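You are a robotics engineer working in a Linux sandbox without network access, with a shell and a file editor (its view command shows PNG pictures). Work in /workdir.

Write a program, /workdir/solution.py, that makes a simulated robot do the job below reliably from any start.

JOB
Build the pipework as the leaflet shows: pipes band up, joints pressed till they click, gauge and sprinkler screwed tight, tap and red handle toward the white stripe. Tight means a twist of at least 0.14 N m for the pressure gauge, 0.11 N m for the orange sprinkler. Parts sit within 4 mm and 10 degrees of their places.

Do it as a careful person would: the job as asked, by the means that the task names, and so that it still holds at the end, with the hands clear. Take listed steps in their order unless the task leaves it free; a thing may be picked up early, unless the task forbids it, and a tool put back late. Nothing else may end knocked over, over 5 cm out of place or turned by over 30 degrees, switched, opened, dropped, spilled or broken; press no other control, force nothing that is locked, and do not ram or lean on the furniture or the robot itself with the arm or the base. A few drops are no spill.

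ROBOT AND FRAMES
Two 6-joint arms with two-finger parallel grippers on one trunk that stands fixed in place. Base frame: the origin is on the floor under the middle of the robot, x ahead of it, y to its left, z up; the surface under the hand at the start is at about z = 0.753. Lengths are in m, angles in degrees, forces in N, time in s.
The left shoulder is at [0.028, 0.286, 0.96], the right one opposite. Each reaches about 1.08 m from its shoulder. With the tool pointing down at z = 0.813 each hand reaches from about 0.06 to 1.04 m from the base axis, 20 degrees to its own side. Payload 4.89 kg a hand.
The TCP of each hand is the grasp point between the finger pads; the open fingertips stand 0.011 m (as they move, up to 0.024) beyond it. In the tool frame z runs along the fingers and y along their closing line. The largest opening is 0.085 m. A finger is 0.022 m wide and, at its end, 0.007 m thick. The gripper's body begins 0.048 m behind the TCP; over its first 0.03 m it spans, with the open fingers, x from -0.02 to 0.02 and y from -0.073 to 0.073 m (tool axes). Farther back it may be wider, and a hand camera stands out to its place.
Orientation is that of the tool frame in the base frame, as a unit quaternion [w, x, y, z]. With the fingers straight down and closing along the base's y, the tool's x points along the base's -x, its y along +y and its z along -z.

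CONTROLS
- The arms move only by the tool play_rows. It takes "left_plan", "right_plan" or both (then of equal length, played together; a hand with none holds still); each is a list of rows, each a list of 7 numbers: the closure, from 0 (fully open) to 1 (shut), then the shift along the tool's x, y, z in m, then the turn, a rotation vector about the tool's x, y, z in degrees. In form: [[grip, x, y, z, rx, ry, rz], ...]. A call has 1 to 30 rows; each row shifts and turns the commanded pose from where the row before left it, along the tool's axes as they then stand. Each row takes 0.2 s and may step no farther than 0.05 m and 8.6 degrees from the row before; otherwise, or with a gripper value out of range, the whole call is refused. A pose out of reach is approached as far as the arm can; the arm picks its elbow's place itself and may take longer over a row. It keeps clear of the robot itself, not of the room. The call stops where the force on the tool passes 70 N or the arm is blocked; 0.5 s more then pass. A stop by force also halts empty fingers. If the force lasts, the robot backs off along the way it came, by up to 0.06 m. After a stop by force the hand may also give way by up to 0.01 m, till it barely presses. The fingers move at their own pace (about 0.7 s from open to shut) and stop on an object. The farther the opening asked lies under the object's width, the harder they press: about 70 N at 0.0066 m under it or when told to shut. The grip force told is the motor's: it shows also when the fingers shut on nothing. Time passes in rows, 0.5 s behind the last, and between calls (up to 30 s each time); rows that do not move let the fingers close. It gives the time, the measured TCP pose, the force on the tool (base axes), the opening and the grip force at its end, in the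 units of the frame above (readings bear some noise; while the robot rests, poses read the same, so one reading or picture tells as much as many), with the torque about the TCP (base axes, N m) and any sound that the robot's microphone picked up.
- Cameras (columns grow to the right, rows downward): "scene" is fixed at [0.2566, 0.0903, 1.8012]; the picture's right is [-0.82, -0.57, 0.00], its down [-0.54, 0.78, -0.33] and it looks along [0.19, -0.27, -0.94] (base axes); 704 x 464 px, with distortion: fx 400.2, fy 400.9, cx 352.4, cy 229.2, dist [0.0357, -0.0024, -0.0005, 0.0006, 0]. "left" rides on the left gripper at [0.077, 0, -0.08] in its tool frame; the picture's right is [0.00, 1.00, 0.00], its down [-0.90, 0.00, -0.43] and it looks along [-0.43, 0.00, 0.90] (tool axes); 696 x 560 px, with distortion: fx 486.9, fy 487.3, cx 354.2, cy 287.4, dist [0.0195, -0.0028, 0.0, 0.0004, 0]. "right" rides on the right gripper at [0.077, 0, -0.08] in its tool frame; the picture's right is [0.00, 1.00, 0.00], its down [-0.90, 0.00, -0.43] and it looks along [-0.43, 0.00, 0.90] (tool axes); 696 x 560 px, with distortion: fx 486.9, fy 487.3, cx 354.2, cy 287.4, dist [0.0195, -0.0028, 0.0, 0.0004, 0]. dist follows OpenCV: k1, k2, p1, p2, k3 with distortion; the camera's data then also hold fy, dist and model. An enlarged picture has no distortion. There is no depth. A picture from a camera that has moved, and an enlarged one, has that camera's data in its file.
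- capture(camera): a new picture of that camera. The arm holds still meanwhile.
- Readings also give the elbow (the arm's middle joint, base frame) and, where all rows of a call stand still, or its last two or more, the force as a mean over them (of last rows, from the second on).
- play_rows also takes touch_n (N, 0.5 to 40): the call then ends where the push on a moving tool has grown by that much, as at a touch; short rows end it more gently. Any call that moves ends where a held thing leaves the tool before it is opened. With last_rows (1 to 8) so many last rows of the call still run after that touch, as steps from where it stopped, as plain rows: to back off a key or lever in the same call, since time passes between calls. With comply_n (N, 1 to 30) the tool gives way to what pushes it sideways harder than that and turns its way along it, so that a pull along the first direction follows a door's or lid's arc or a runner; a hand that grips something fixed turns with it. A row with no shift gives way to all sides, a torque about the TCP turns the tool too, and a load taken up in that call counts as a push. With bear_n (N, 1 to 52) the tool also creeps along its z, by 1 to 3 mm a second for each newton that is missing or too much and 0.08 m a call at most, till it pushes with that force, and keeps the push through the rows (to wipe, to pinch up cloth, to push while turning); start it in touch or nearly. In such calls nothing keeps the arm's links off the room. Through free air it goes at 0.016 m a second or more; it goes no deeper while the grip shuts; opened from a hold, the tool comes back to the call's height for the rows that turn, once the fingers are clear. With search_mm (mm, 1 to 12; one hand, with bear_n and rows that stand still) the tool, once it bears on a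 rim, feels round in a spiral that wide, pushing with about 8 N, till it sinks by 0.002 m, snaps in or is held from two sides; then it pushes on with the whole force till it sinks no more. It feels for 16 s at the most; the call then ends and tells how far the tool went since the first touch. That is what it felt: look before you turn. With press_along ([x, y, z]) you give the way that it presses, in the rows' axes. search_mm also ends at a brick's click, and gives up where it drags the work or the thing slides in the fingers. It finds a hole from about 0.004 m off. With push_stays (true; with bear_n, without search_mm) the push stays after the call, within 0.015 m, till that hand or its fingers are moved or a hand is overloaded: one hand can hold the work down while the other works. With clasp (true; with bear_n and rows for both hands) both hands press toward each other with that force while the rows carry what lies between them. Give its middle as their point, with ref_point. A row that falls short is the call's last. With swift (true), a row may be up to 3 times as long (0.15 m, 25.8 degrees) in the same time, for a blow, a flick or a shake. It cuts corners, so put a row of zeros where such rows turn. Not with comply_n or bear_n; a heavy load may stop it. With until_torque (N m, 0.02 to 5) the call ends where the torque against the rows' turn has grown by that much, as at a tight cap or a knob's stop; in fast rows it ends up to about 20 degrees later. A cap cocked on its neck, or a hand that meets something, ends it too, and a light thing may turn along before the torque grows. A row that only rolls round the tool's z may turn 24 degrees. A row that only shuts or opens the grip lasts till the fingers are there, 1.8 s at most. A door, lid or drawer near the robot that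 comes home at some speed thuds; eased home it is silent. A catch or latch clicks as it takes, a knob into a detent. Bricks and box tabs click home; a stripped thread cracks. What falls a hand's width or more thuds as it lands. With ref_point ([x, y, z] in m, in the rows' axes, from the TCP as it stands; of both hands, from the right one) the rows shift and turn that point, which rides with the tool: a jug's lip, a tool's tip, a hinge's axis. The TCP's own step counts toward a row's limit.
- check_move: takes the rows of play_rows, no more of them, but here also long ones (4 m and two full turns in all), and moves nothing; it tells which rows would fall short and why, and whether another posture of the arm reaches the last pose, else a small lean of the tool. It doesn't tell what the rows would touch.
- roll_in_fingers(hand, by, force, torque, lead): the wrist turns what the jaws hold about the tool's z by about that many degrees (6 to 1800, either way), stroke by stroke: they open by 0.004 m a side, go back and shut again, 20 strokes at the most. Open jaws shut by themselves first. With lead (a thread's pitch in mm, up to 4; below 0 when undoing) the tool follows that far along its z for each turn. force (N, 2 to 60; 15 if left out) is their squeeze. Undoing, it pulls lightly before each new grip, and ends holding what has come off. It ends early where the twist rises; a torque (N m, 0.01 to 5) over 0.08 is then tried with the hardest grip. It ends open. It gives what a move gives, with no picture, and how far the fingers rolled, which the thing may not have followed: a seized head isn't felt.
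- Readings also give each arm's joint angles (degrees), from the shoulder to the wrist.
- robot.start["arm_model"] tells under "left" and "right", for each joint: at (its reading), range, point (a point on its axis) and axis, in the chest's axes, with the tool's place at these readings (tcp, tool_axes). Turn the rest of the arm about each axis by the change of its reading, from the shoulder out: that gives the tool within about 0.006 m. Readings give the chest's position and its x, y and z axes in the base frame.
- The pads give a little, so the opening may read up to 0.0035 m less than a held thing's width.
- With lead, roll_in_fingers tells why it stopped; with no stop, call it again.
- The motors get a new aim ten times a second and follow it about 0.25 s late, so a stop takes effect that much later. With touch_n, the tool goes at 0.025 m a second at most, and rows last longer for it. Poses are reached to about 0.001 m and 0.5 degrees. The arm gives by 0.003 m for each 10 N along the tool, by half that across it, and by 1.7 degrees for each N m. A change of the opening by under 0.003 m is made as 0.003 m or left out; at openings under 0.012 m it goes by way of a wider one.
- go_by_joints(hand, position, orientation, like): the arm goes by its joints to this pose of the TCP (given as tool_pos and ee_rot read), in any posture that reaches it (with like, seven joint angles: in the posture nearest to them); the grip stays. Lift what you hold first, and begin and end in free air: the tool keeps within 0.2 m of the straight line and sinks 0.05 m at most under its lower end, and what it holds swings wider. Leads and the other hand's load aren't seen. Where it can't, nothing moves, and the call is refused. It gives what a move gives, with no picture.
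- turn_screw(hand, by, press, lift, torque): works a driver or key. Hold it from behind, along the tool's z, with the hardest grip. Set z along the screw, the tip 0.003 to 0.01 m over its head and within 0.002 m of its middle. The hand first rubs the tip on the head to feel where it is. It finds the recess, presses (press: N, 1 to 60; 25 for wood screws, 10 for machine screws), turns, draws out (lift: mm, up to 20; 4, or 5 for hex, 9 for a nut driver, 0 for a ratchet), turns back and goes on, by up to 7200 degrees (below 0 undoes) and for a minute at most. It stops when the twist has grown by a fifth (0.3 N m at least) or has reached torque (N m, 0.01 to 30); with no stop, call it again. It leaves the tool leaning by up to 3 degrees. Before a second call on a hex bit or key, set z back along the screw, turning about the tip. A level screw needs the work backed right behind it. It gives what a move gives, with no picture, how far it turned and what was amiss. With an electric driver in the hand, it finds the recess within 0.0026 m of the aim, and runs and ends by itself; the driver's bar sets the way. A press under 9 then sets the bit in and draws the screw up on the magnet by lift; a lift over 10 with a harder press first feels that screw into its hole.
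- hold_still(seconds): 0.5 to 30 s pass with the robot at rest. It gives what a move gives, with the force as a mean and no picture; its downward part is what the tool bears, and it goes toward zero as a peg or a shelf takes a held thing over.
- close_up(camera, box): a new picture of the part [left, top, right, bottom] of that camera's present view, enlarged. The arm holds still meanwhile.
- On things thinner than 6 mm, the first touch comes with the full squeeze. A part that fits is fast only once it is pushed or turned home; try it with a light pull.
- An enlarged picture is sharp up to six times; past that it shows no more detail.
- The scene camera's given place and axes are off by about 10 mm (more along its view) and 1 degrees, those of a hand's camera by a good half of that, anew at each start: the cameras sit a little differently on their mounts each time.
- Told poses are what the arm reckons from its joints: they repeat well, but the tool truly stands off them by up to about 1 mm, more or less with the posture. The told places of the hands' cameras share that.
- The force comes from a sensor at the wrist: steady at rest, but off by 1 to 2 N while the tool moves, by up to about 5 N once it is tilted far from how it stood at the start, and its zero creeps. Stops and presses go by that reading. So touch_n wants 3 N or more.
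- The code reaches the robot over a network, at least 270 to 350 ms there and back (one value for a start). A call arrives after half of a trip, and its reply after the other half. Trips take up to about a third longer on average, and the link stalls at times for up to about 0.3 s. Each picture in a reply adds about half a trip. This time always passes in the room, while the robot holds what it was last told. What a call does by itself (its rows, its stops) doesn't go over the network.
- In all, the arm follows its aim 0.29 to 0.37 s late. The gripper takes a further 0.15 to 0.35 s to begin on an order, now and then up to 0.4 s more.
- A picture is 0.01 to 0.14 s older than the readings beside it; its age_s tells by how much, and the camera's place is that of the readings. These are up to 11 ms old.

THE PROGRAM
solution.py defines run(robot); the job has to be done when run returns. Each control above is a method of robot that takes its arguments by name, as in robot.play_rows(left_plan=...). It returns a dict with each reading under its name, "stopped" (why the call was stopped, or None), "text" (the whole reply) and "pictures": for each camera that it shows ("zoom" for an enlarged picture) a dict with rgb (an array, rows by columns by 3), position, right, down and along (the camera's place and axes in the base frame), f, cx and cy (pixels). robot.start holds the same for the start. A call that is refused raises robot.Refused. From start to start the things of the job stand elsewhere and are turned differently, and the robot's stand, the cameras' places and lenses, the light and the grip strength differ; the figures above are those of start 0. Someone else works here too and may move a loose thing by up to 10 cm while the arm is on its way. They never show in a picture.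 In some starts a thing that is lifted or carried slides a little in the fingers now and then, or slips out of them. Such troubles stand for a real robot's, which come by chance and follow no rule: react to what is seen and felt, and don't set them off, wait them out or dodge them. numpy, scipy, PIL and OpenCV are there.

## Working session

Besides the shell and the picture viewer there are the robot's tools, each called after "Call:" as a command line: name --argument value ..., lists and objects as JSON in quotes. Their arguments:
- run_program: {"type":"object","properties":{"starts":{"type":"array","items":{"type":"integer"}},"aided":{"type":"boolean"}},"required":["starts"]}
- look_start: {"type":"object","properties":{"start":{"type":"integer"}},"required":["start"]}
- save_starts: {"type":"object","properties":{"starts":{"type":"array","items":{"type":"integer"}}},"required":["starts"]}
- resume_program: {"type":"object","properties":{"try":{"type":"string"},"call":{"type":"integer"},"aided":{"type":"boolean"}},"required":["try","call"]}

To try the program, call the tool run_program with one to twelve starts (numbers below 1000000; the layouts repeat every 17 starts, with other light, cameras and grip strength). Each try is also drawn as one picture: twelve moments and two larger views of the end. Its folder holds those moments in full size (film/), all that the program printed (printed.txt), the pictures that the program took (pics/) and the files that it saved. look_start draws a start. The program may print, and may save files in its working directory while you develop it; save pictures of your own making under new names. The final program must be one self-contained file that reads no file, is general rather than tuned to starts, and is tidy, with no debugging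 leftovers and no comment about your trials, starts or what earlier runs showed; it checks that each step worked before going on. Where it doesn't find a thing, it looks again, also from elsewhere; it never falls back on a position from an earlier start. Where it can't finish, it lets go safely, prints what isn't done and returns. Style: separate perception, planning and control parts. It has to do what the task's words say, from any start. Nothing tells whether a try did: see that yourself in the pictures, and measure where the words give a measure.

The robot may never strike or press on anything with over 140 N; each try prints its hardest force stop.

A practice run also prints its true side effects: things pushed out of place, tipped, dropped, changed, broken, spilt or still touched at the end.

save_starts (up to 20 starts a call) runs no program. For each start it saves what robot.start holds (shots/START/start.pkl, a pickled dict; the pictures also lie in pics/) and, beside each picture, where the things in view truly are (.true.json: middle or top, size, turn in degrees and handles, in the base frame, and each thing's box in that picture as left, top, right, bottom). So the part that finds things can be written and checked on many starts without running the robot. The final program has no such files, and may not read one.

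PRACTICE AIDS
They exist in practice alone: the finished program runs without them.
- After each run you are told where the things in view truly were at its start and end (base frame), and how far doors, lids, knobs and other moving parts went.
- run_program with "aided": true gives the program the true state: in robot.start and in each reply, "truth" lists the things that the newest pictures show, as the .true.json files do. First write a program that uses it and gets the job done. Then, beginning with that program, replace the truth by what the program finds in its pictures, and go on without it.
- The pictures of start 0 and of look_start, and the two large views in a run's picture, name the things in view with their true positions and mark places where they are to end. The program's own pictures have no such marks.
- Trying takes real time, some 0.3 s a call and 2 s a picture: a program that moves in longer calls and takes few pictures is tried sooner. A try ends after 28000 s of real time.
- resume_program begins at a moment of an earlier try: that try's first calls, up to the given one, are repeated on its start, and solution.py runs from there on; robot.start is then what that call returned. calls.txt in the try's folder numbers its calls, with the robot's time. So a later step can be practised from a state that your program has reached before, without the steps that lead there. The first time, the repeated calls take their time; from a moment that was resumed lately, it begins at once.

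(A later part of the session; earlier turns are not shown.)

```bash
cd /workdir && cat src/40_world.py
```

```text
# ======================================================================================
# Perception: what is known of the things on the table
# ======================================================================================

TABLE_HEIGHT = 0.753
PLAUSIBLE, CONVINCING, CLEAR_EDGES = 0.2, 0.28, 0.7
RESTING, SEATED = leeway(4, 0.05, 0.3, 8), leeway(0.3, 4, 0.3, 8)
SLIDING, ANCHORED = leeway(8, 0.001, 0.001, 8), leeway(1, 0.001, 0.001, 1)
PINCHED = np.diag(np.r_[np.array([0.03, 0.3, 1]) * MM, np.radians([0.1, 1.5, 3])] ** -2)


class World:
    """The things found so far, the parts that are built in, and planes that the arms stay behind."""

    def __init__(self):
        self.things, self.last_seen, self.built = {}, {}, []
        self.doubtful = set()  # parts whose pose wants a closer look
        self.laid = []  # where parts were put down before, by name
        self.fastened = set()  # parts that were heard to click or felt to be tight
        self.table, self.bounds = TABLE_HEIGHT, [(-0.53 * Y, -Y)]

    def __getitem__(self, name):
        return self.things[name]

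    def __contains__(self, name):
        return name in self.things

    def put(self, thing):
        self.things[thing.name], self.last_seen[thing.name] = thing, thing.middle
        if thing.name == "header":
            self.table = thing.pose[2, 3]
            for part in self.built:
                self.put(part.at(self.seat(part)))

    def build(self, part):
        self.built.append(part)
        self.put(part.at(self.seat(part)))

    def forget(self, name):
        self.things.pop(name, None)

    def take(self, name):
        """Note that a part is in a hand, and so nowhere on the table."""
        del self.things[name], self.last_seen[name]
        self.fastened.discard(name)

    def others(self, name=None):
        return [thing for thing in self.things.values() if thing.name != name]

    def seat(self, part):
        return self[part.base].pose @ part.seat

    def misfit(self, part, thing):
        """How far a part is beside and above its seat, and by what angle it is off."""
        offset = inverse(self.seat(part)) @ thing.pose
        angle = angle_between(offset[:3, 2], Z) if part.shape.round else gap(offset, np.eye(4))[1]
        return np.hypot(*offset[:2, 3]), offset[2, 3], angle

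    def is_started(self, part):
        """Whether a part already sits on its base, home or not."""
        beside, above, angle = self.misfit(part, self[part.name])
        return beside < 4 * MM and -4 * MM < above < part.depth * MM and angle < 9

    def is_home(self, part):
        """Whether a part has clicked or come tight, and is seen where the leaflet has it."""
        return part.name in self.fastened and self.is_started(part) and self.misfit(part, self[part.name])[1] < 4 * MM

    def free_holders(self, part):
        """The set places where a part could be: on its board, or on its base."""
        poses = [self[part.board].pose @ holder for holder in part.holders]
        if part.base in ("header", *(other.name for other in self.built)):
            poses += [raised(self.seat(part), above * MM) for above in (0, 3, 6)]
        feet = np.array([other.pose[:3, 3] for other in self.others(part.name)])
        return [pose for pose in poses if np.linalg.norm(feet - pose[:3, 3], axis=1).min() > 15 * MM]

    def resting_spots(self, part, centre, reach):
        """Places around a centre where a part could rest."""
        table = grid(np.r_[centre[:2], self.table], reach, grain(part.shape))
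        decks = [(self[name], table + height * Z) for name, height in DECKS.items()]
        spots = np.concatenate([table] + [level[deck.distance(level) < 4 * MM] for deck, level in decks])
        for other in self.others(part.name):
            spots = spots[other.distance(spots + 8 * MM * Z) > 0]
        edge, outward = self.bounds[0]
        return spots[(edge - spots) @ outward > 0.03]

    def has_room(self, thing):
        """Whether a thing could be at its place without running through the table or another thing."""
        return thing.points[:, 2].min() > self.table - 7 * MM and all(
            (other.distance(thing.upper_points) < MM).mean() < 0.15 for other in self.others(thing.name))

    def neighbours(self, parts):
        """The other loose parts that are close to one of these, the closest first."""
        def distance(other):
            return min(self[other.name].distance(self[part.name].points).min() for part in parts)
        loose = [other for other in PARTS if other.name in self and other not in self.built + parts]
        return sorted((other for other in loose if distance(other) < 0.06), key=distance)

    def guess_fixture(self, name, views):
        """The likeliest few places of a fixture in wide views of the table."""
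        shape = FIXTURES[name]
        spots = grid(np.array([0.62, 0, self.table]), (0.3, 0.7), grain(shape))
        return scan(Thing(name, shape, np.eye(4)), spins(shape), spots, views, self.others(name), count=3)

    def find_fixture(self, guess, view):
        """Look for a fixture near a guess in one view from above."""
        spots = grid(np.r_[guess.pose[:2, 3], self.table], 0.13, grain(guess.shape))
        poses = [found.pose for found in scan(guess, spins(guess.shape), spots, [view], count=3)]
        score, best = best_of([sight(guess.at(pose), view) for pose in poses + [poses[0] @ turn(Z, 90)]], [view])
        if score > CONVINCING:
            self.put(best)
        return score > CONVINCING

    def orient_board(self, name, views):
        """A board looks the same from both ends; the parts in its holders tell which way it lies."""
        def stocked(board):
            return sum(best_of([fit(part.at(board.pose @ holder), views, [board]) for holder in part.holders],
                               views, [board])[0] for part in PARTS if part.board == name)
        self.put(max((self[name].at(self[name].pose @ turn(Z, angle)) for angle in (0, 180)), key=stocked))

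    def set_bounds(self, views=()):
        """Keep off the wall at the table's right edge, and off the leaflet and the wall at the back."""
        board = self["fittings board"].pose[:3, 3]
        right = unit(flat(board - self["pipe board"].pose[:3, 3]))
        clarity, *side = find_table_edge(views, board, right) if views else (0,)
        back = np.cross(Z, right)
        foot = board + back * max(0.19, ((self["header"].points - board) @ back).max() + 0.02)
        self.bounds = [side if clarity > 0.4 else (board + 0.29 * right, right),
                       (foot, unit(back - 0.466 * Z)), (foot + 0.18 * back, back)]

    def confirm(self, name, views, stiffness=FREE):
        """Refit a known thing. True if the views bear it out, False if not, None if it is out of sight."""
        others = self.others(name)
        thing = fit(self[name], views, others, stiffness)
        score = agreement(thing, views, others, trust=0.45)
        if score is None:
            return None
        if score > PLAUSIBLE:
            self.put(thing)
        return score > PLAUSIBLE

    def follow_fixture(self, name, views):
        """Refit a fixture, and look around its place if it has been pushed or turned. False if that fails."""
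        if self.confirm(name, views, SLIDING) is not False:
            return True
        fixture = self[name]
        turns = [rotation for rotation in spins(fixture.shape) if gap(rotation, fixture.pose)[1] < 50]
        guesses = scan(fixture, turns, grid(fixture.pose[:3, 3], 0.11, grain(fixture.shape)), views, count=5)
        score, best = best_of([fit(guess.at(raised(guess.pose, (fixture.middle - guess.middle)[2])),
                                   views, (), SLIDING, WIDE) for guess in guesses], views)
        if score > PLAUSIBLE:
            self.put(best)
        return score > PLAUSIBLE and self.confirm(name, views, SLIDING)

    def sight_base(self, part, view):
        """What a held part goes on, as one view shows it; None if the pipework is not where it was."""
        if self.confirm("header", [view], ANCHORED) is False:
            return None
        base = self[part.base]
        seen = fit(base, [view], self.others(part.base), ANCHORED, FINE)
        return seen if gap(base.pose, seen.pose)[0] < 2 * MM else base

    def find_in_holders(self, part, views):
        others = self.others(part.name)
        score, best = best_of([fit(part.at(pose), views, others, RESTING) for pose in self.free_holders(part)],
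                              views, others)
        if score > PLAUSIBLE:
            self.put(best)
            if score < CONVINCING or self[part.board].distance(best.pose[None, :3, 3])[0] > 5 * MM:
                self.doubtful.add(part.name)
        return score > PLAUSIBLE

    def find_loose(self, part, views, centre, reach, least=CONVINCING):
        """Look for a part around a centre, however it rests. It counts only if two views show it."""
        def shows(view, thing):
            return view.contains(view.project(thing.points)).mean() > 0.9 and len(view.outline(thing, others)) > 30

        others, spots = self.others(part.name), self.resting_spots(part, centre, reach)
        before = self.things.pop(part.name, None)
        fitted = [fit(before, views, others)] if before else []
        if views and len(spots):
            guesses = scan(part.at(np.eye(4)), resting_turns(part.shape), spots, views, others, count=8)
            fitted += filter(self.has_room, (fit(guess, views, others) for guess in guesses))
        score, best = best_of([thing for thing in fitted if sum(shows(view, thing) for view in views) > 1],
                              views, others)
        if score > least:
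            best = fit(best, views, others, FREE, FINE)
            self.put(orient_valve(best, views, before or best) if part.shape is VALVE else best)
            self.doubtful.add(part.name)
        return score > least

    def review(self, views, centre, reach):
        """Check the loose parts around a centre, and look for those that should be there but are not."""
        near = [part for part in PARTS if part not in self.built and part.name in self.last_seen
                and np.linalg.norm(flat(self.last_seen[part.name] - centre)) < reach]
        for part in near:
            if part.name in self and self.confirm(part.name, views) is False:
                self.forget(part.name)
        for part in [part for part in near if part.name not in self and not self.find_in_holders(part, views)]:
            self.find_loose(part, views, centre, reach)


def orient_valve(valve, views, before):
    """The valve's ends look alike but for a black disc at the bottom of its upper bore.
    While it lies, that does not show, and it is taken to point as it did before."""
    ways = valve, valve.at(valve.pose @ place(0, 0, 62) @ turn(Y, 180))
    upright, capsized = sorted(ways, key=lambda way: -way.axis[2])
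    ring, levels = Lathe.ring(1, 0.3), []
    for circles in ([(2, 44), (4, 44), (6, 44), (7.5, 44)], [(10, 48), (10, 52), (10, 56)]):
        points = apply(upright.pose, np.concatenate([radius * ring + height * Z for radius, height in circles]) * MM)
        levels.append(np.concatenate([
            hue_of(sample(view.tone, view.project(points)[None])[0])[view.sees(points, [upright]), 2]
            for view in views]))
    bottom, wall = levels
    if min(len(bottom), len(wall)) < 25:
        return max(ways, key=lambda way: way.axis @ before.axis)
    return upright if np.median(wall) - np.median(bottom) > 0.5 else capsized


def find_in_hand(expected, view):
    """Where a held part is, given where it was; None if the view does not show it there."""
    points, tip = apply(inverse(view.tool), expected.points), fingertip_reach(view.opening_mm * MM)
    points = points[(np.abs(points[:, 0]) < 11 * MM) & (points[:, 2] < tip)]
    if len(points) == 0:
        return None
    pads = apply(view.tool, points[np.abs(points[:, 1]) > np.abs(points[:, 1]).max() - 2 * MM].mean(0) * (1, 0, 1))
    at_pads = np.kron(np.eye(2), view.tool[:3, :3].T)
    at_pads[:3, 3:] = np.cross(pads - expected.middle, view.tool[:3, :3].T)
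    stiffness, hinge = at_pads.T @ PINCHED @ at_pads, view.tool[:3, 1]
    slips = [shift(-drop * MM * Z) @ turn_about(pads, hinge, angle)
             for drop, angle in ((0, 0), (7, 0), (14, 0), (0, -12), (0, 12), (0, -28), (0, 28))]
    fitted = [fit(expected.at(slip @ expected.pose), [view], (), stiffness) for slip in slips]
    unmoved = agreement(fitted[0], [view], trust=1) or CLEAR_EDGES
    score, best = best_of(fitted, [view], trust=1)
    if max(score, unmoved) < CLEAR_EDGES / 2:
        return None
    return fit(best if score > 1.13 * unmoved else fitted[0], [view], (), stiffness, FINE)
```

```bash
cd /workdir && cat src/50_planning.py
```

```text
# ======================================================================================
# Planning
# ======================================================================================

HOVER = 22 * MM
DRAG = 36 * MM
STROKE = 156


class Terrain:
    """A height map of the things on the table, widened by each of several margins.
    Whatever stays above it can come straight down and go straight up."""

    CELL, CORNER, SIZE = 1.5 * MM, np.array([0.15, -0.9]), (640, 1200)
    MARGINS = (1, 2, 3, 4, 8, 14)

    def __init__(self, things, table):
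        heights = np.full(self.SIZE, table, np.float32)
        for thing in things:
            points = apply(thing.pose, thing.shape.hull)
            np.maximum.at(heights.ravel(), self.cells(points), points[:, 2].astype(np.float32))
        heights = cv2.morphologyEx(heights, cv2.MORPH_CLOSE, np.ones((5, 5), np.uint8))
        self.heights, self.layers = heights.ravel(), []
        for width in range(1, self.MARGINS[-1] + 1):
            kernel = cv2.getStructuringElement(cv2.MORPH_CROSS if width % 2 else cv2.MORPH_RECT, (3, 3))
            heights = cv2.dilate(heights, kernel)
            if width in self.MARGINS:
                self.layers.append(heights.ravel())

    def cells(self, points):
        places = np.clip(((points[..., :2] - self.CORNER) / self.CELL).astype(int), 0, np.array(self.SIZE) - 1)
        return places[..., 0] * self.SIZE[1] + places[..., 1]

    def clearance(self, points):
        """The widest margin by which the points stay off everything; 0 if they do not."""
        cells, clearance = self.cells(points), 0.0
        for margin, layer in zip(self.MARGINS, self.layers):
            if (layer[cells] > points[:, 2] - 1.5 * MM).any():
                break
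            clearance = margin * self.CELL
        return clearance

    def lift(self, points):
        """How far the points have to rise to pass well over everything."""
        return (self.layers[-1][self.cells(points)] - points[:, 2]).max() + 20 * MM

    def is_level(self, points, height):
        """Whether the ground under the points lies at that height, with nothing standing close by."""
        cells = self.cells(points)
        return self.heights[cells].min() > height - 3 * MM and self.layers[-2][cells].max() < height + 3 * MM

    def room(self, spots):
        """The radius of the level ground around each spot."""
        radii = np.arange(2, 52, 4) * MM
        around = spots[:, None, None] + radii[:, None, None] * Lathe.ring(1, 0.2)
        level = (np.abs(self.heights[self.cells(around)] - around[..., 2]) < 3 * MM).all(2)
        return 4 * MM * np.cumprod(level, axis=1).sum(1)


@dataclass
class Grasp:
    """A way to hold a part."""

    part: Part
    hold: np.ndarray  # the part's pose in the tool frame
    width: float
    opening: float  # wide enough to come down around the part and to leave it
    merit: float

    @property
    def slant(self):
        """The angle between the hand and the part's axis; 0 for a grasp from its top."""
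        return angle_between(self.hold[:3, 2], -Z)

    def tool(self, pose):
        """Where the tool is when the part is at a pose."""
        return pose @ inverse(self.hold)


def plumb(thing):
    """The pose of a thing that stands, rid of a slight lean."""
    if angle_between(thing.axis, Z) > 5:
        return thing.pose
    return shift(thing.middle) @ swing(thing.axis, Z) @ shift(-thing.middle) @ thing.pose


def jaw_frames(part, thing):
    """Tool frames, set between the fingertips, from which a part might be pinched; each with a merit."""
    tilt = angle_between(thing.axis, Z)
    if tilt < 35:
        for spin in range(0, 360, 15) if part.shape.round else (90, -90, 65, -65, 115, -115):
            merit = 0 if part.shape.round else -2 * (abs(spin) != 90) - 3 * (spin < 0)
            for higher, pitch in ((0, 0), (4, 0), (1, 14), (1, -14), (6, 32), (6, -32)):
                jaws = thing.pose @ place(0, 0, part.tip_height + higher) @ pointing_down(spin, pitch)
                yield jaws, merit - higher / 2 - min(abs(pitch), 16) / 4
        return
    slender = part.shape.round and part.shape.height > 0.05
    bites = {6: 0.3, 3: 0.2, 0: 0.1, -3: 0} if slender else {6: 0.3, 3: -2.4, 11: 0.5, 15: 0.7}
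    for (rank, waist), toward, lean, pitch, flip, (bite, merit) in itertools.product(
            enumerate(apply(thing.pose, np.array(part.waists) * MM)),
            heading(thing.pose[:3, 0]) + np.arange(0, 360, 45) if tilt > 155 else [heading(thing.axis)],
            (0, -12, 12), (0, -20, 20, 30, 35, 40, 50, 55, 60, 65), (0, 180), bites.items()):
        if bite * np.cos(np.radians(pitch)) + 11 * abs(np.sin(np.radians(pitch))) > 2.9 + slender:
            rotation = turn(thing.axis, lean) @ pointing_down(toward, pitch) @ turn(Z, flip)
            yield shift(waist) @ rotation @ place(0, 0, bite), merit - abs(lean) / 6 - rank
    if part.shape.round and not slender and abs(tilt - 90) < 25:
        down = unit(thing.axis * thing.axis[2] - Z)
        lengthwise = frame(np.c_[np.cross(thing.axis, down), thing.axis, down], thing.middle)
        for pitch, flip, bite, aside in itertools.product((0, -20, 20, -40, 40), (0, 180), (11, 8, 5), (0, -5, 5)):
            yield lengthwise @ turn(Y, pitch) @ turn(Z, flip) @ place(aside, 0, bite), bite / 3 - 5 - 0.8 * abs(aside)


def between_pads(thing, jaws):
    points = apply(inverse(jaws) @ thing.pose, thing.shape.hull)
    return points[(np.abs(points[:, 0]) < 11 * MM) & (points[:, 2] < 0) & (points[:, 2] > -0.037)]


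def pinch(thing, jaws):
    """The tool pose that centres the jaws on a thing, the width that they close to, and the
    opening with which they just pass it on their way down. None if it offers no hold there."""
    spans = [between_pads(thing, raised(jaws, height))[:, 1] for height in (0, 0.012, 0.024)]
    if len(spans[0]) < 10 or not 10 * MM < np.ptp(spans[0]) < 0.06:
        return None
    middle, width = (spans[0].max() + spans[0].min()) / 2, np.ptp(spans[0])
    passing = 2 * np.abs(np.concatenate(spans) - middle).max()
    return jaws @ shift([0, middle, -fingertip_reach(width)]), width, passing


def skewness(thing, jaws):
    """How far the places where the two pads touch a thing are from facing each other."""
    points = between_pads(thing, jaws)
    one, other = (points[np.abs(points[:, 1] - end) < 0.4 * MM, ::2] for end in np.percentile(points[:, 1], (0, 100)))
    return np.linalg.norm(one[:, None] - other, axis=2).min()


def within(bounds, points, margin):
    return all((points @ normal).max() + margin < point @ normal for point, normal in bounds)


def eased(bounds, points):
    """The bounds, moved out as far as a thing that lies beyond them shows that there is room."""
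    return [(point + max(0, ((points - point) @ normal).max()) * normal, normal) for point, normal in bounds]


def parking(linkage, bounds):
    """A tucked-in pose of an arm, swung as far outward as the room allows."""
    for angle in range(32, -5, -4):
        spot = apply(turn(Z, np.sign(linkage.root[1]) * angle), [0.3, linkage.offset, 0.24])
        pose = linkage.pose(linkage.root + spot, -Z, 0)
        if within(bounds, linkage.chain(pose)[4:], ARM_RADIUS + 0.02):
            break
    return pose


class Planner:
    """Chooses poses and paths for one arm among the things as they are now known."""

    UNDERSIDE = ARM_RADIUS * np.r_[[-Z], unit(Lathe.ring(1, 0.8) - Z), Lathe.ring(1, 0.8)]

    def __init__(self, world, linkage, partner, start, without=None):
        self.world, self.linkage, self.partner, self.start = world, linkage, partner, start
        self.terrain = Terrain(world.others(without), world.table)
        self.bounds = eased(world.bounds, world[without].points) if without in world else world.bounds
        self.parked = partner.skeleton(parking(partner, world.bounds))[:, None]

    def body(self, pose, riders):
        """Points around the arm and those that ride with the tool; None where the arm may not go."""
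        chain = self.linkage.chain(pose)
        if chain is None or self.linkage.has_missed(pose):
            return None
        riders = apply(pose, riders)
        if (not within(self.bounds, chain, ARM_RADIUS) or not within(self.bounds, riders, 0)
                or np.linalg.norm(self.partner.root - chain, axis=1).min() < 4 * ARM_RADIUS
                or np.linalg.norm(self.parked - np.r_[chain, riders[::150]], axis=2).min() < 2 * ARM_RADIUS):
            return None
        return np.r_[riders, (chain[:, None] + self.UNDERSIDE).reshape(-1, 3)]

    def clearance(self, pose, opening):
        body = self.body(pose, hand_hull(round(opening / MM)))
        return 0.0 if body is None else self.terrain.clearance(body)

    def turning_room(self, pose, opening, stroke):
        """The least clearance while the hand turns through a stroke about its own axis."""
        if self.linkage.roll(pose) + stroke > ROLL_LIMIT - 8:
            return 0.0
        return min(self.clearance(pose @ turn(Z, angle), opening) for angle in range(0, stroke + 1, 26))

    def effort(self, pose):
        """A small penalty for a long way to a pose, and for one near the wrist's limit."""
        roll = self.linkage.roll(pose)
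        return abs(roll - self.linkage.roll(self.start)) / 200 + max(0.0, abs(roll) - 150) / 8

    def route(self, goal, riders):
        """Corners of a path to a goal: up as far as needed, across, and down."""
        def leg(start, end):
            poses = self.linkage.between(start, end, np.linspace(0, 1, 25))
            bodies = [self.body(pose, riders) for pose in poses]
            lifts = [(pose[2, 3], self.terrain.lift(apply(pose, riders) if body is None else body))
                     for pose, body in zip(poses, bodies)]
            cruise = max(map(sum, lifts)) if any(lift > 0 for _, lift in lifts) else 0
            corners = [raised(pose, cruise - pose[2, 3]) for pose in (start, end) if pose[2, 3] < cruise - MM]
            return corners + [end], sum(body is None for body in bodies)

        def detour(share):
            middle = (self.start[:3, 3] + goal[:3, 3]) / 2
            position = middle + share * (np.array([0.55, 0, self.world.table + 0.3]) - middle)
            via = self.linkage.pose(position, -Z, (self.linkage.roll(self.start) + self.linkage.roll(goal)) / 2)
            return [first + second for first, second in zip(leg(self.start, via), leg(via, goal))]

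        corners, faults = leg(self.start, goal)
        if faults:
            corners, faults = min([(corners, faults), detour(0.3), detour(0.7)], key=lambda path: path[1])
        return corners

    def viewpoints(self, target, distance, count, pitches=(5, -8), name=None):
        """Poses that show a target from directions well apart, in an order that spares the wrist."""
        options = []
        for farther, pitch, yaw in itertools.product((1, 1.25, 1.55), pitches, range(0, 360, 20)):
            pose = looking_at(target, farther * distance, yaw, pitch)
            body, eye = self.body(pose, hand_hull(85)), apply(pose, CAMERA_PLACE)
            if body is not None and self.terrain.lift(body) < 0:
                hidden = name and any(other.hides(target[None], eye)[0] for other in self.world.others(name))
                options.append((pose, eye - target, 25 * farther + 40 * bool(hidden) + 12 * self.effort(pose)
                                + 10 * pitches.index(pitch)))
        chosen = []
        while options and len(chosen) < count:
            merits = [min([50] + [angle_between(line, other) for _, other, _ in chosen]) - cost
                      for _, line, cost in options]
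            chosen.append(options.pop(int(np.argmax(merits))))
        poses = sorted((pose for pose, _, _ in chosen), key=self.linkage.roll)
        return poses[::-1] if poses and self.effort(poses[-1]) < self.effort(poses[0]) else poses

    def grasps(self, part, thing, slants=(0, 180), least_merit=-9):
        """The ways in which the hand can take a part that rests somewhere, best first."""
        thing, grasps = thing.at(plumb(thing)), []
        for jaws, merit in jaw_frames(part, thing):
            slant = angle_between(jaws[:3, 2], -thing.axis)
            if merit < least_merit or not slants[0] <= slant <= slants[1] or self.linkage.chain(jaws) is None:
                continue
            pose, width, passing = pinch(thing, jaws) or (None, 0, 0)
            if pose is None or (slant < 1 and abs((inverse(jaws) @ pose)[1, 3]) > MM):
                continue
            options = []
            for opening in np.minimum(passing + np.array([14, 9, 5]) * MM, FULL_OPENING):
                stretch = fingertip_reach(width) - fingertip_reach(opening)
                clearance = self.clearance(pose @ shift(stretch * Z), opening)
                options.append((min(clearance, (opening - passing) / 2), opening))
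                if clearance >= (opening - passing) / 2:
                    break
            clearance, opening = max(options)
            if clearance > 0 and self.clearance(pose, width) > 0:
                merit += clearance / MM - self.effort(pose) - angle_between(pose[:3, 2], -Z) / 60
                merit -= 0 if part.shape.round else skewness(thing, jaws) / (2 * MM)
                grasps.append(Grasp(part, inverse(pose) @ thing.pose, width, opening, merit))
        return sorted(grasps, key=lambda grasp: -grasp.merit)

    def mounting(self, grasp):
        """The turn about its seat with which a held part is best built in, or None."""
        part, options = grasp.part, []
        if grasp.slant > (10 if part.twist else 24):
            return None
        for spin in range(0, 360, 15) if part.shape.round else [0]:
            goal = self.world.seat(part) @ turn(Z, spin)
            if self.linkage.chain(raised(grasp.tool(goal), part.depth * MM + HOVER)) is not None:
                clearance = self.turning_room(grasp.tool(goal), grasp.width + 12 * MM, STROKE if part.twist else 0)
                if clearance > 0:
                    options.append((min(clearance / MM, 12) / 3 - self.effort(grasp.tool(goal)), spin))
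        return turn(Z, max(options)[1]) if options else None

    def square_on(self, pose, height, opening, stroke=0):
        """A tool pose on a part's axis, with the fingertips at a height on it and room to turn by a stroke."""
        def merit(tool):
            clearance = self.turning_room(tool, opening + 10 * MM, stroke)
            return min(clearance / MM, 12) / 3 - self.effort(tool) if clearance > 0 else -np.inf
        tools = [pose @ shift((height + fingertip_reach(opening)) * Z) @ pointing_down(spin)
                 for spin in range(0, 360, 15)]
        best = max(tools, key=merit)
        return best if merit(best) > -np.inf else None

    def free_spots(self):
        """Level places on the fittings board and on the table between the boards, the roomy ones first."""
        board, pipes = (self.world[name].pose for name in ("fittings board", "pipe board"))
        between = flat(board[:3, 3] + pipes[:3, 3]) / 2 + self.world.table * Z
        row = shift(between) @ turn(Z, heading(board[:3, 3] - between))
        spots = np.r_[apply(board, grid(DECKS["fittings board"] * Z, 0.1, 0.01)),
                      apply(row, grid(np.zeros(3), (gap(board, pipes)[0] / 2, 0.11), 0.015))]
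        rooms, chosen = self.terrain.room(spots), []
        for k in np.argsort(-rooms, kind="stable"):
            if rooms[k] > 0.026 and (np.linalg.norm(spots[chosen] - spots[k], axis=1) > 0.025).all():
                chosen.append(k)
        chosen.sort(key=lambda k: 0.08 * np.linalg.norm(spots[k] - self.start[:3, 3]) - min(rooms[k], 0.044))
        return spots[chosen]

    def placings(self, grasp, rotation, spots, spare):
        """Poses at which a held part, turned so, can be let go, with or without room to spare.
        Spots where it has been put down before come last."""
        shape, used = grasp.part.shape, [spot for name, spot in self.world.laid if name == grasp.part.name]
        turned = rotation @ shift(-shape.middle)
        resting = raised(turned, -apply(turned, shape.points)[:, 2].min())
        for spot in sorted(spots, key=lambda spot: sum(np.linalg.norm(flat(spot - old)) < 0.03 for old in used)):
            poses = [shift(spot) @ turn(Z, spin) @ resting for spin in range(0, 360, 20)]
            for pose in sorted(poses, key=lambda pose: self.effort(grasp.tool(pose))):
                if self.terrain.is_level(apply(pose, shape.points), spot[2]) and all(
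                        self.clearance(grasp.tool(turn_about(spot, Z, angle) @ pose), grasp.opening) > spare * 5 * MM
                        for angle in ((0, -8, 8) if spare else (0,))):
                    yield pose

    def standing(self, grasp, spare=True):
        """Where a held part can be stood upright, or None. One that is held from above has to go
        where an arm that reaches its seat can take it."""
        part, spots = grasp.part, self.free_spots
        if lowest_point(grasp.tool(np.eye(4)), grasp.width) < spare * 1.5 * MM:
            return None
        if grasp.slant < 24:
            above = (part.shape.height + 2 * HOVER) * Z
            able = [arm for arm in (self.linkage, self.partner) if arm.reaches(self.world.seat(part)[:3, 3] + above)]
            spots = [spot for spot in spots if any(arm.reaches(spot + above) for arm in able)]
        return next(self.placings(grasp, turn(X, part.lean), spots, spare), None)

    def laying(self, grasp, spare=True):
        """Where a held part can be laid, or None; with room to spare, it is easy to stand up from there."""
        approach = flat(grasp.hold[2, :3])
        if np.linalg.norm(approach) < 0.3:
            return None
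        down = unit(approach) + np.tan(np.radians(grasp.part.droop)) * Z
        for pose in itertools.islice(self.placings(grasp, swing(down, -Z), self.free_spots, spare), 80):
            if not spare or self.righting_grasp(grasp.part, grasp.part.at(pose), least_merit=0):
                return pose
        return None

    def staging(self, grasp):
        """Where to put down a held part that cannot be built in as it is held, or None."""
        for spare, find in ((True, self.standing), (False, self.standing), (True, self.laying), (False, self.laying)):
            pose = find(grasp, spare)
            if pose is not None:
                return pose
        return self.unloading(grasp)

    def unloading(self, grasp):
        """Where a held part can be let go just as it hangs from an upright hand, or None."""
        riders = np.r_[hand_hull(round(grasp.width / MM)) + 3 * MM * Z, apply(grasp.hold, grasp.part.shape.hull)]
        for spot, yaw in itertools.product(self.free_spots, range(0, 360, 30)):
            tool = shift(spot + riders[:, 2].max() * Z) @ pointing_down(yaw)
            if (self.terrain.is_level(apply(tool @ grasp.hold, grasp.part.shape.points), spot[2])
                    and self.clearance(tool, grasp.opening) > 0):
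                return tool @ grasp.hold
        return None

    def righting_grasp(self, part, thing, least_merit=-9):
        """A grasp with which a part that lies can be stood up, or None."""
        return next((grasp for grasp in self.grasps(part, thing, (25, 68), least_merit)[:12]
                     if grasp.merit > least_merit + 3 and self.standing(grasp) is not None), None)

    def direct_grasp(self, part):
        """A grasp with which a part can be built in at once, or None."""
        hopeless = set()
        for grasp in self.grasps(part, self.world[part.name], (0, 15)):
            kind = tuple(np.round(grasp.hold[:3, 2 * part.shape.round:3], 2).ravel())
            if kind not in hopeless and self.mounting(grasp) is not None:
                return grasp
            hopeless.add(kind)
        return None

    def staging_grasp(self, part):
        """A grasp with which a part can be put down again in a handier way, or None."""
        thing = self.world[part.name]
        grasps = self.grasps(part, thing)
        if angle_between(thing.axis, Z) < 35:
            return next((grasp for grasp in grasps[:6] if self.standing(grasp) is not None), None)
        righting = self.righting_grasp(part, thing)
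        for grasp in [grasp for grasp in grasps if 30 < grasp.slant < 152][:6]:
            if righting and righting.merit > min(2.5, grasp.merit - 1.5):
                break
            if self.laying(grasp) is not None:
                return grasp
        return righting

    def ways_out(self, part):
        """The directions in which a hemmed-in part can slide, the most promising first."""
        thing, options = self.world[part.name], []
        row = np.linspace(self.world["pipe board"].middle, self.world["fittings board"].middle, 30)
        for angle in range(0, 360, 30):
            way = turn(Z, heading(thing.axis) + angle)[:3, 0]
            swept = np.concatenate([thing.upper_points + share * DRAG * way for share in (0.3, 0.6, 1)])
            if all(other.distance(swept).min() > -3 * MM for other in self.world.others(part.name)):
                goal = thing.middle + DRAG * way
                crowding = self.terrain.heights[self.terrain.cells(grid(goal, 0.06, 4 * MM))] - thing.middle[2]
                astray = np.linalg.norm(flat(goal - row), axis=1).min()
                options.append((np.maximum(crowding, -0.02).mean() + 0.1 * max(0, astray - 0.1), way))
        return [way for _, way in sorted(options, key=lambda option: option[0])]

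    def dragging(self, part):
        """Where shut fingertips come down, behind or on a hemmed-in part, and which way they move it; or None."""
        thing, unmoved = self.world[part.name], Planner(self.world, self.linkage, self.partner, self.start)
        points, pads = thing.points, np.concatenate([pad.corners() for pad in pad_solids(0)])
        middle = points[np.linalg.norm(flat(points - thing.middle), axis=1) < 12 * MM]
        top, foot = middle[middle[:, 2].argmax()], np.r_[thing.middle[:2], points[:, 2].min()]
        for way, behind, pitch, yaw in itertools.product(
                self.ways_out(part), (True, False), (0, 20, -20, 35, -35, -50), range(0, 360, 45)):
            tool = pointing_down(heading(way) + yaw, pitch)
            corners = apply(tool, pads)
            tip = corners[corners[:, 2] < corners[:, 2].min() + MM]
            rear = ((points - foot) @ way).min() - np.ptp(tip @ way) / 2 - 4 * MM
            tool[:3, 3] = (foot + rear * way + 5 * MM * Z if behind else top - 4 * MM * (way + Z)) - tip.mean(0)
            if (all(self.clearance(shift(share * DRAG * way) @ tool, 0) > 0 for share in (0, 0.3, 0.6, 1))
                    and unmoved.clearance(tool if behind else raised(tool, 12 * MM), 0) > 0):
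                return tool, way
        return None
```

```bash
cd /workdir && cat src/70_job.py && cat st.py build.py
```

```text
# ======================================================================================
# Control: handling the parts
# ======================================================================================

TWIST_MARGIN = 1.6


class Fitter:
    """The skills: picking a part up, putting it down, and joining it to its base."""

    def __init__(self, rig):
        self.rig, self.world = rig, rig.world

    def approach(self, arm, name, relative, opening, stiffness=RESTING):
        """Bring the open hand down around a part, to a pose given in the part's frame."""
        before = self.world[name]
        pose = plumb(before) @ relative
        height = max(before.points[:, 2].max() + 12 * MM - lowest_point(pose, opening), 20 * MM)
        arm.want_opening(opening)
        self.rig.travel(arm, raised(pose, height))
        seen = self.world.confirm(name, [arm.look()], stiffness)
        if seen is False or np.linalg.norm(self.world[name].middle - before.middle) > 6 * MM:
            raise Setback(f"the {name} is not where it was")
        pose = plumb(self.world[name]) @ relative
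        arm.move(raised(pose, height - 6 * MM))
        arm.tare()
        if arm.feel(pose[:3, 3] - arm.aim[:3, 3], 6):
            if arm.position[2] - pose[2, 3] > 2.5 * MM:
                raise Setback(f"the fingers met something on their way to the {name}")
            arm.ease_off()
            arm.rise(1.5 * MM)

    def pick(self, arm, grasp):
        name = grasp.part.name
        self.approach(arm, name, inverse(grasp.hold), grasp.opening)
        arm.set_opening(0)
        if not -4 * MM < arm.opening - grasp.width < 2.5 * MM:
            arm.set_opening(grasp.opening)
            raise Setback(f"the fingers did not close on the {name} as planned")
        arm.grasp = replace(grasp, hold=inverse(arm.pose) @ plumb(self.world[name]), width=arm.opening)
        self.world.take(name)
        arm.rise(28 * MM)

    def drag(self, arm, part, pose, way):
        """Move a hemmed-in part into the open with the shut fingertips, from behind it or on its back."""
        arm.want_opening(0)
        self.rig.travel(arm, raised(pose, 30 * MM))
        arm.tare()
        if arm.feel(-30 * MM * Z, 3.5, step=1.5 * MM):
            arm.bear(5, -Z, [shift(share * DRAG * way) @ arm.aim for share in np.linspace(0, 1, 15)])
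        else:
            arm.feel(DRAG * way, 5, step=2.5 * MM)
        arm.ease_off()
        self.world.doubtful.add(part.name)
        arm.rise(20 * MM)

    def check_hold(self, arm):
        """See how the held part sits in the fingers, and give the view."""
        view = arm.look()
        view.load = []
        held = find_in_hand(arm.held, view)
        if held is None:
            self.world.doubtful.add(arm.held.name)
            raise Setback(f"it is not clear how the {arm.held.name} sits in the fingers")
        arm.grasp = replace(arm.grasp, hold=inverse(arm.pose) @ held.pose)
        view.load = [arm.held]
        return view

    def carry(self, arm, pose):
        """Bring the held part to a pose, even if it shifts in the fingers, and give a view from there."""
        for _ in range(3):
            self.rig.travel(arm, arm.grasp.tool(pose))
            view = self.check_hold(arm)
            if is_near(arm.pose, arm.grasp.tool(pose), 6 * MM, 4):
                break
            if self.rig.planner(arm).clearance(arm.grasp.tool(raised(pose, -HOVER)), arm.grasp.width) == 0:
                raise Setback(f"the {arm.grasp.part.name} has shifted in the fingers")
        return view

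    def set_down(self, arm, pose):
        if arm.held.name in self.world.doubtful:
            self.rig.travel(arm, arm.grasp.tool(raised(pose, 2 * HOVER)))
        else:
            self.carry(arm, raised(pose, HOVER))
            arm.move(arm.grasp.tool(raised(pose, 6 * MM)), stride=0.01)
        arm.tare()
        arm.feel((pose[2, 3] - arm.held.pose[2, 3] - 4 * MM) * Z, 3.5, step=1.2 * MM)
        thing = arm.release()
        self.world.put(thing.at(shift(flat(thing.middle - thing.at(pose).middle)) @ pose))
        self.world.laid.append((thing.name, thing.middle))
        if angle_between(pose[:3, 2], Z) > 10 or thing.shape is VALVE:
            self.world.doubtful.add(thing.name)
        arm.rise(30 * MM)

    def put_on(self, arm, spin):
        """Start the held part on its base; press it home or give it its first quarter turn."""
        part, world = arm.grasp.part, self.world
        view = self.carry(arm, raised(world[part.base].pose @ part.rim @ spin, HOVER))
        base = world.sight_base(part, view)
        if base is None:
            raise Setback(f"the {part.base} is not where it was")
        rim = base.pose @ part.rim @ spin
        down = -rim[:3, 2]

        def depth():
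            return (arm.held.pose[:3, 3] - rim[:3, 3]) @ down

        arm.move(arm.grasp.tool(raised(rim, 5 * MM)), stride=0.01)
        arm.tare()
        arm.clicked = False
        home = arm.grasp.tool(rim @ place(0, 0, -part.depth - 1))
        arm.feel(home[:3, 3] - arm.aim[:3, 3], 5 if part.twist else 10, step=3 * MM)
        if depth() < 3 * MM:
            arm.ease_off()
            arm.bear(10 if part.twist else 20, down, [arm.aim] * 4, search_mm=4)
        if depth() < 2 * MM:
            raise Setback(f"the {part.name} did not find its way onto the {part.base}")
        if part.twist:
            arm.ease_off()
            foot = arm.held.pose[:3, 3]
            arm.bear(6, down, [turn_about(foot, down, angle) @ arm.aim for angle in range(8, 128, 8)])
        else:
            arm.press(down, part.depth * MM - depth())
        world.put(part.at(shift(min(depth(), part.depth * MM) * down) @ rim))
        arm.release()
        arm.rise(world[part.name].points[:, 2].max() + 35 * MM - arm.position[2])
        if arm.clicked and not part.twist:
            self.verify(arm, part)

    def push_home(self, arm, part):
        """Press a started part home with the fingertips on its top."""
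        radii, heights = np.hypot(*part.shape.points[:, :2].T), part.shape.points[:, 2]
        top = heights[radii < 15 * MM].max()
        opening = 12 * MM if radii[np.abs(heights - top) < 0.5 * MM].min() > 11 * MM else 0.0
        seat = self.world.seat(part)
        home = self.rig.planner(arm, part.name).square_on(seat, top, opening)
        if home is None:
            raise Setback(f"there is no room to press the {part.name}")
        arm.want_opening(opening)
        self.rig.travel(arm, raised(home, (part.depth + 6) * MM))
        arm.tare()
        arm.clicked = False
        arm.feel(-(part.depth + 8) * MM * Z, 10)
        arm.press(-seat[:3, 2], arm.position[2] - home[2, 3] + 2 * MM)
        proud = arm.position[2] - home[2, 3]
        arm.rise(15 * MM)
        arm.set_opening(FULL_OPENING)
        if not arm.clicked and proud > 1.5 * MM:
            raise Setback(f"the {part.name} does not go home")
        self.verify(arm, part)

    def tighten(self, arm, part):
        """Screw a started part down until it is tight."""
        opening = 2 * np.hypot(*part.shape.points[:, :2].T).max() + 10 * MM
        above = self.world.misfit(part, self.world[part.name])[1]
        pose = self.rig.planner(arm, part.name).square_on(self.world.seat(part), part.tip_height * MM, opening, STROKE)
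        if pose is None:
            raise Setback(f"there is no room to turn the {part.name}")
        self.world.put(part.at(raised(self.world.seat(part), above)))
        self.approach(arm, part.name, inverse(self.world.seat(part)) @ pose, opening, SEATED)
        arm.run_down()
        arm.tare()
        arm.set_opening(0)
        tight = arm.wring(TWIST_MARGIN * part.twist)
        arm.set_opening(opening)
        self.world.put(part.at(self.world.seat(part)))
        arm.rise(part.shape.height + (12 - part.tip_height) * MM)
        if not tight:
            raise Setback(f"the {part.name} is not tight yet")
        self.verify(arm, part)

    def verify(self, arm, part):
        """See that a part that has just been fastened sits where the leaflet has it."""
        self.world.fastened.add(part.name)
        if not self.world.confirm(part.name, [arm.look()], SEATED):
            raise Setback(f"the {part.name} is not to be seen on the {part.base}")
        if not self.world.is_home(part):
            raise Setback(f"the {part.name} does not sit right")
        self.world.build(part)


# ======================================================================================
# Control: the job
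# ======================================================================================

PATIENCE = 7  # how often the same setback is put up with


class Job:
    """Works through the leaflet, choosing each move from what is known at that moment."""

    def __init__(self, robot):
        self.world = World()
        self.rig = Rig(robot, self.world)
        self.scout, self.fitter = Scout(self.rig), Fitter(self.rig)

    def do(self):
        self.scout.survey()
        setbacks = collections.Counter()
        for step in STEPS:
            for move in itertools.count():
                pending = [part for part in step if part not in self.world.built]
                if not pending:
                    break
                if move > 24 + 12 * len(step) or max(setbacks.values(), default=0) > PATIENCE:
                    raise Hopeless(f"the {pending[0].name} could not be built in")
                try:
                    self.advance(pending)
                except Setback as setback:
                    print(f"Trying afresh: {setback}.")
                    setbacks[str(setback)] += 1
                    self.recover()

    def advance(self, pending):
        """Make one move toward building in one of some parts."""
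        world, rig = self.world, self.rig
        if rig.active.grasp:
            return self.deliver(rig.active, pending)
        for part in pending:
            if part.name not in world:
                return self.scout.search(part)
            if world.is_started(part) and part.name in world.doubtful:
                return self.scout.examine(part)
            if world.is_started(part):
                return world.build(part) if world.is_home(part) else self.finish(part)
        arm, part, plan = self.choose(pending)
        if part.name in world.doubtful:
            return self.scout.examine(part, arm)
        return self.fitter.pick(arm, plan) if isinstance(plan, Grasp) else self.fitter.drag(arm, part, *plan)

    def choose(self, pending):
        """An arm, a part and a plan: to build it in, else to turn it over, to drag it free, or to make room."""
        world, rig = self.world, self.rig
        for tactic, parts in ((Planner.direct_grasp, pending), (Planner.staging_grasp, pending),
                              (Planner.dragging, pending), (Planner.staging_grasp, world.neighbours(pending))):
            for rank, part in itertools.product((0, 1), parts):
                arm = rig.arms_by_nearness(world[part.name].middle)[rank]
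                plan = tactic(rig.planner(arm, part.name), part)
                if plan:
                    return arm, part, plan
        for part in pending:
            world.forget(part.name)
        for arm in (rig.left, rig.right):
            arm.linkage.misses.clear()
        raise Setback(f"there is no way to take the {pending[0].name}")

    def deliver(self, arm, pending):
        """Build in the held part if it is due, or else put it down where and how it is handy."""
        planner, unsure = self.rig.planner(arm), arm.held.name in self.world.doubtful
        spin = planner.mounting(arm.grasp) if arm.grasp.part in pending and not unsure else None
        if spin is not None:
            return self.fitter.put_on(arm, spin)
        pose = planner.unloading(arm.grasp) if unsure else planner.staging(arm.grasp)
        if pose is None:
            raise Setback(f"there is no room to put down the {arm.grasp.part.name}")
        return self.fitter.set_down(arm, pose)

    def finish(self, part):
        arm = self.rig.active
        if not arm.linkage.reaches(self.world[part.name].middle + 3 * HOVER * Z):
            arm = self.rig.partner(arm)
        return self.fitter.tighten(arm, part) if part.twist else self.fitter.push_home(arm, part)

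    def recover(self):
        """Back off after a setback and see how things stand."""
        arm = self.rig.active
        for part in PARTS:
            if not (arm.grasp and arm.grasp.part is part):
                self.world.last_seen.setdefault(part.name, arm.position)
        with contextlib.suppress(Setback):
            arm.ease_off()
            arm.rise(30 * MM)
            self.scout.take_stock(arm.position, arm)

    def withdraw(self):
        """Put down what is still held, and take both hands away from the work."""
        arm = self.rig.active
        with contextlib.suppress(Setback):
            pose = self.rig.planner(arm).staging(arm.grasp) if arm.grasp else None
            if pose is not None:
                self.fitter.set_down(arm, pose)
        with contextlib.suppress(Setback):
            if arm.grasp:
                arm.feel((self.world.table - arm.position[2]) * Z, 4)
                arm.release()
        for arm in (arm, self.rig.partner(arm)):
            with contextlib.suppress(Setback):
                self.rig.park(arm)


def run(robot):
    job = Job(robot)
    try:
        job.do()
    except (Setback, Hopeless, robot.Refused) as reason:
        print(f"Stopping: {reason}.")
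    job.withdraw()
    missing = [part.name for part in PARTS if part not in job.world.built]
    print(f"Not built in: {', '.join(missing)}." if missing else "The pipework is built.")
# world state of a logged run at call n:  w,e=state('024_start236',312)
from t5 import *
PN={p.name:p for p in PARTS}
def state(run,n):
    e=[x for x in pickle.load(open(f'/workdir/runs/{run}/looks.pkl','rb')) if x['n']<=n][-1];w=World()
    for k,P in e['things'].items(): w.put(Thing(k,FIXTURES.get(k) or PN[k].shape,P))
    w.built=[PN[k] for k in e['built']];w.bounds=e['bounds'];return w,e
def plan(w,sd,wo=None,at=None): return Planner(w,LK[sd],LK['left' if sd=='right' else 'right'],parking(LK[sd],w.bounds) if at is None else at,wo)
import glob,sys
s='\n\n'.join(open(f).read().rstrip('\n')+'\n' for f in sorted(glob.glob('/workdir/src/*.py')))
open('/workdir/lib.py','w').write(s)
if len(sys.argv)>1:
    extra=''.join('\n\n'+open(f).read() for f in sys.argv[1:] if f!='final')
    open('/workdir/solution.py','w').write(s+extra)
```

```bash
cd /workdir && cat dev.py drop.py; ls runs | tail -14; cat runs/025_start252/printed.txt | tail; cat runs/025_start249/printed.txt | tail
```

```text
# ---- development add-on: logging only
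import pickle, sys, time, traceback
_run = run
_N={'red pipe':'red-banded pipe','blue pipe':'blue-banded pipe','green pipe':'green-banded pipe','black pipe':'black-banded pipe','yellow pipe':'yellow-banded pipe','riser':'thin riser pipe','valve':'white stop valve','tap':'elbow tap','gauge':'pressure gauge','cap':'pipe end cap','socket':'threaded socket','reducer':'white reducer','sprinkler':'orange sprinkler','header':'pipe header'}
class _S: t=0; n=0; T={}; looks=[]; job=None; f=None; score=None
def _log(*a): print(f'{_S.n:3d} {_S.t:5.0f}',*a,file=_S.f,flush=True)
def _f(v,k=1,d=1): return '['+' '.join(f'{x*k:.{d}f}' for x in v)+']'
def _p6(E): return _f(np.r_[E[:3,3]/MM,rotation_vector(E)])
def _desc(t):
    s=f'{_f(t.middle,1e3)} t{angle_between(t.axis,Z):.0f}'
    q=_S.T.get(_N.get(t.name,t.name))
    if q: s+=f' err{_f(t.middle-q["centre"],1e3)} T{q["tilt"]}'
    return s
class _Robot:
    def __init__(s,r): s.r=r; s.start=r.start; s.Refused=r.Refused
    def __getattr__(s,name):
        def call(**k):
            try: r=getattr(s.r,name)(**k)
            except s.Refused as e: _log('REFUSED',name,e); raise
            _S.n+=1;_S.t=r.get('t',_S.t)
            if name=='capture':
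                _S.T={t['name']:t for t in r.get('truth',[])};a=getattr(_S.job.rig,k['camera'])
                _S.looks.append(dict(n=_S.n,side=a.side,pic={x:y for x,y in r['pictures'][a.side].items() if x!='rgb'},tool=a.pose,w=a.opening,err=a.mount.error,hue=a.mount.table_hue,things={n:t.pose for n,t in _S.job.world.things.items()},built=[p.name for p in _S.job.world.built],bounds=_S.job.world.bounds,held=a.grasp and (a.grasp.part.name,a.grasp.hold),T=_S.T))
                pickle.dump(_S.looks,open('looks.pkl','wb'))
                return r
            sd=k.get('hand') or ('left' if 'left_plan' in k else 'right');a=getattr(_S.job.rig,sd)
            o={x:y for x,y in k.items() if 'plan' not in x and x not in('press_along','hand')}
            _log('   .',sd[0],len(k.get(sd+'_plan',[])),o or '',_f(r[sd+'_tool_pos'],1e3),f'j6 {r[sd+"_joint angles"][6]:.0f} w{r[sd+"_width"]*1e3:.1f}','F',_f(np.array(r[sd+'_force'])-a.zero[0],1,0),'T',_f(r[sd+'_wrist_torque'],1,2),r['stopped'] or '',r.get('heard',''),'OUT OF REACH' if 'reach' in r['text'] else '', r['text'][:600].replace('\n',' | ') if name!='play_rows' else '')
            return r
        return call
def _wrap(cls,name,before=None,after=None):
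    f=getattr(cls,name)
    def g(self,*a,**k):
        if before: _log(name,before(self,*a,**k))
        r=f(self,*a,**k)
        if after: _log(' ',name,after(r,self,*a,**k))
        return r
    setattr(cls,name,g)
_ag=agreement
def agreement(*a,**k):
    _S.score=_ag(*a,**k);return _S.score
_bo=best_of
def best_of(*a,**k):
    r=_bo(*a,**k);_S.score=r[0];return r
def _w(r,w,n): return f'{n} {r} {_S.score or 0:.2f} '+(_desc(w[n]) if n in w else '')
_wrap(World,'confirm',after=lambda r,w,n,*a,**k:_w(r,w,n))
_wrap(World,'find_in_holders',after=lambda r,w,p,*a:_w(r,w,p.name))
_wrap(World,'find_loose',after=lambda r,w,p,*a:_w(r,w,p.name))
_wrap(World,'find_fixture',after=lambda r,w,g,*a:_w(r,w,g.name))
_wrap(World,'set_bounds',after=lambda r,w,*a:f'{_f(w.bounds[0][0],1e3,0)} {heading(w.bounds[0][1]):.0f} d{np.linalg.norm(w.bounds[0][0]-w["fittings board"].pose[:3,3]):.3f}')
_wrap(World,'sight_base',after=lambda r,w,p,*a:r and _p6(inverse(w[p.base].pose)@r.pose))
_wrap(World,'build',before=lambda w,p:f'{p.name} misfit {_f(np.array(w.misfit(p,w[p.name]))*[1e3,1e3,1])}')
_wrap(Scout,'settle_in',after=lambda r,s,a,*x:f'{a.side} mount {_p6(a.mount.error)} header {_desc(s.world["header"])} {heading(s.world["header"].pose[:3,0]):.1f}')
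for _n in ('examine','search'): _wrap(Scout,_n,before=lambda s,p,*a:p.name)
_wrap(Scout,'take_stock',before=lambda s,c,*a:_f(c,1e3,0))
_wrap(Fitter,'pick',before=lambda s,a,g:f'{g.part.name} {a.side} merit {g.merit:.1f} slant {g.slant:.0f} w {g.width*1e3:.1f} open {g.opening*1e3:.0f}')
_wrap(Fitter,'set_down',before=lambda s,a,p:f'{a.grasp.part.name} {_f(p[:3,3],1e3)} t{angle_between(p[:3,2],Z):.0f}')
_wrap(Fitter,'put_on',before=lambda s,a,p:f'{a.grasp.part.name} home tcp z {a.grasp.tool(s.world.seat(a.grasp.part))[2,3]*1e3:.1f}')
for _n in ('drag','tighten','push_home'): _wrap(Fitter,_n,before=lambda s,a,p,*x:f'{p.name} {a.side}')
_fih=find_in_hand
def find_in_hand(e,v):
    r=_fih(e,v);R=v.tool[:3,:3]
    _log('  in hand',e.name,f'{_S.score:.2f}',r and f'mid{_f((r.middle-e.middle)@R,1e3)} foot{_f((r.pose[:3,3]-e.pose[:3,3])@R,1e3)} rot{_f(rotation_vector(r.pose@inverse(e.pose))@R)} {_desc(r)}');return r
_wrap(Job,'recover',before=lambda j:'SETBACK '+str(sys.exc_info()[1]))
_init=Job.__init__
def _i(s,r): _S.job=s;_init(s,r)
Job.__init__=_i
def run(robot):
    _S.f=open('log.txt','w')
    try: _run(_Robot(robot))
    except Exception: _log(traceback.format_exc()); print('CRASH',traceback.format_exc()[-300:])
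    _log('end cpu',time.process_time())
# ---- development add-on: practise the recovery by letting go of some parts in mid carry
_play=Arm.play
class _D: todo=None; rng=None; count=3
def _p(self,poses,**o):
    if _D.todo is None:
        _D.rng=np.random.default_rng(int(self.robot.start['pictures']['scene']['rgb'].astype(int).sum()))
        _D.todo=[PARTS[k].name for k in _D.rng.choice(13,_D.count,replace=False,p=np.array([1,1,1,1,3,1,1,2,2,1,2,2,3])/21)];print('drops',_D.todo)
    if self.grasp and self.grasp.part.name in _D.todo and len(poses)>9 and not o:
        _D.todo.remove(self.grasp.part.name);k=int(_D.rng.integers(4,min(len(poses)-2,28)));g,self.grasp=self.grasp,None
        _play(self,poses[:k]);self.want_opening(g.width+.012);_play(self,poses[k:k+3]+[poses[k+2]]*8);self.grasp=g;self.closure=1.0
        return _play(self,[self.aim]*2)
    return _play(self,poses,**o)
Arm.play=_p
024_start243
024_start244
025_start236
025_start238
025_start240
025_start245
025_start246
025_start247
025_start248
025_start249
025_start250
025_start251
025_start252
025_start253
drops ['socket', 'sprinkler', 'tap']
Trying afresh: the socket slipped out of the fingers.
Stopping: the socket is nowhere to be seen.
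Not built in: socket, reducer, gauge, yellow pipe, riser, sprinkler, tap.
Trying afresh: there is no way to take the blue pipe.
Trying afresh: there is no way to take the blue pipe.
Trying afresh: there is no way to take the blue pipe.
Trying afresh: there is no way to take the blue pipe.
Trying afresh: there is no way to take the blue pipe.
Trying afresh: there is no way to take the blue pipe.
Trying afresh: there is no way to take the blue pipe.
Trying afresh: there is no way to take the blue pipe.
Stopping: the blue pipe could not be built in.
Not built in: blue pipe, valve, socket, reducer, cap, gauge, yellow pipe, riser, sprinkler, tap.
```

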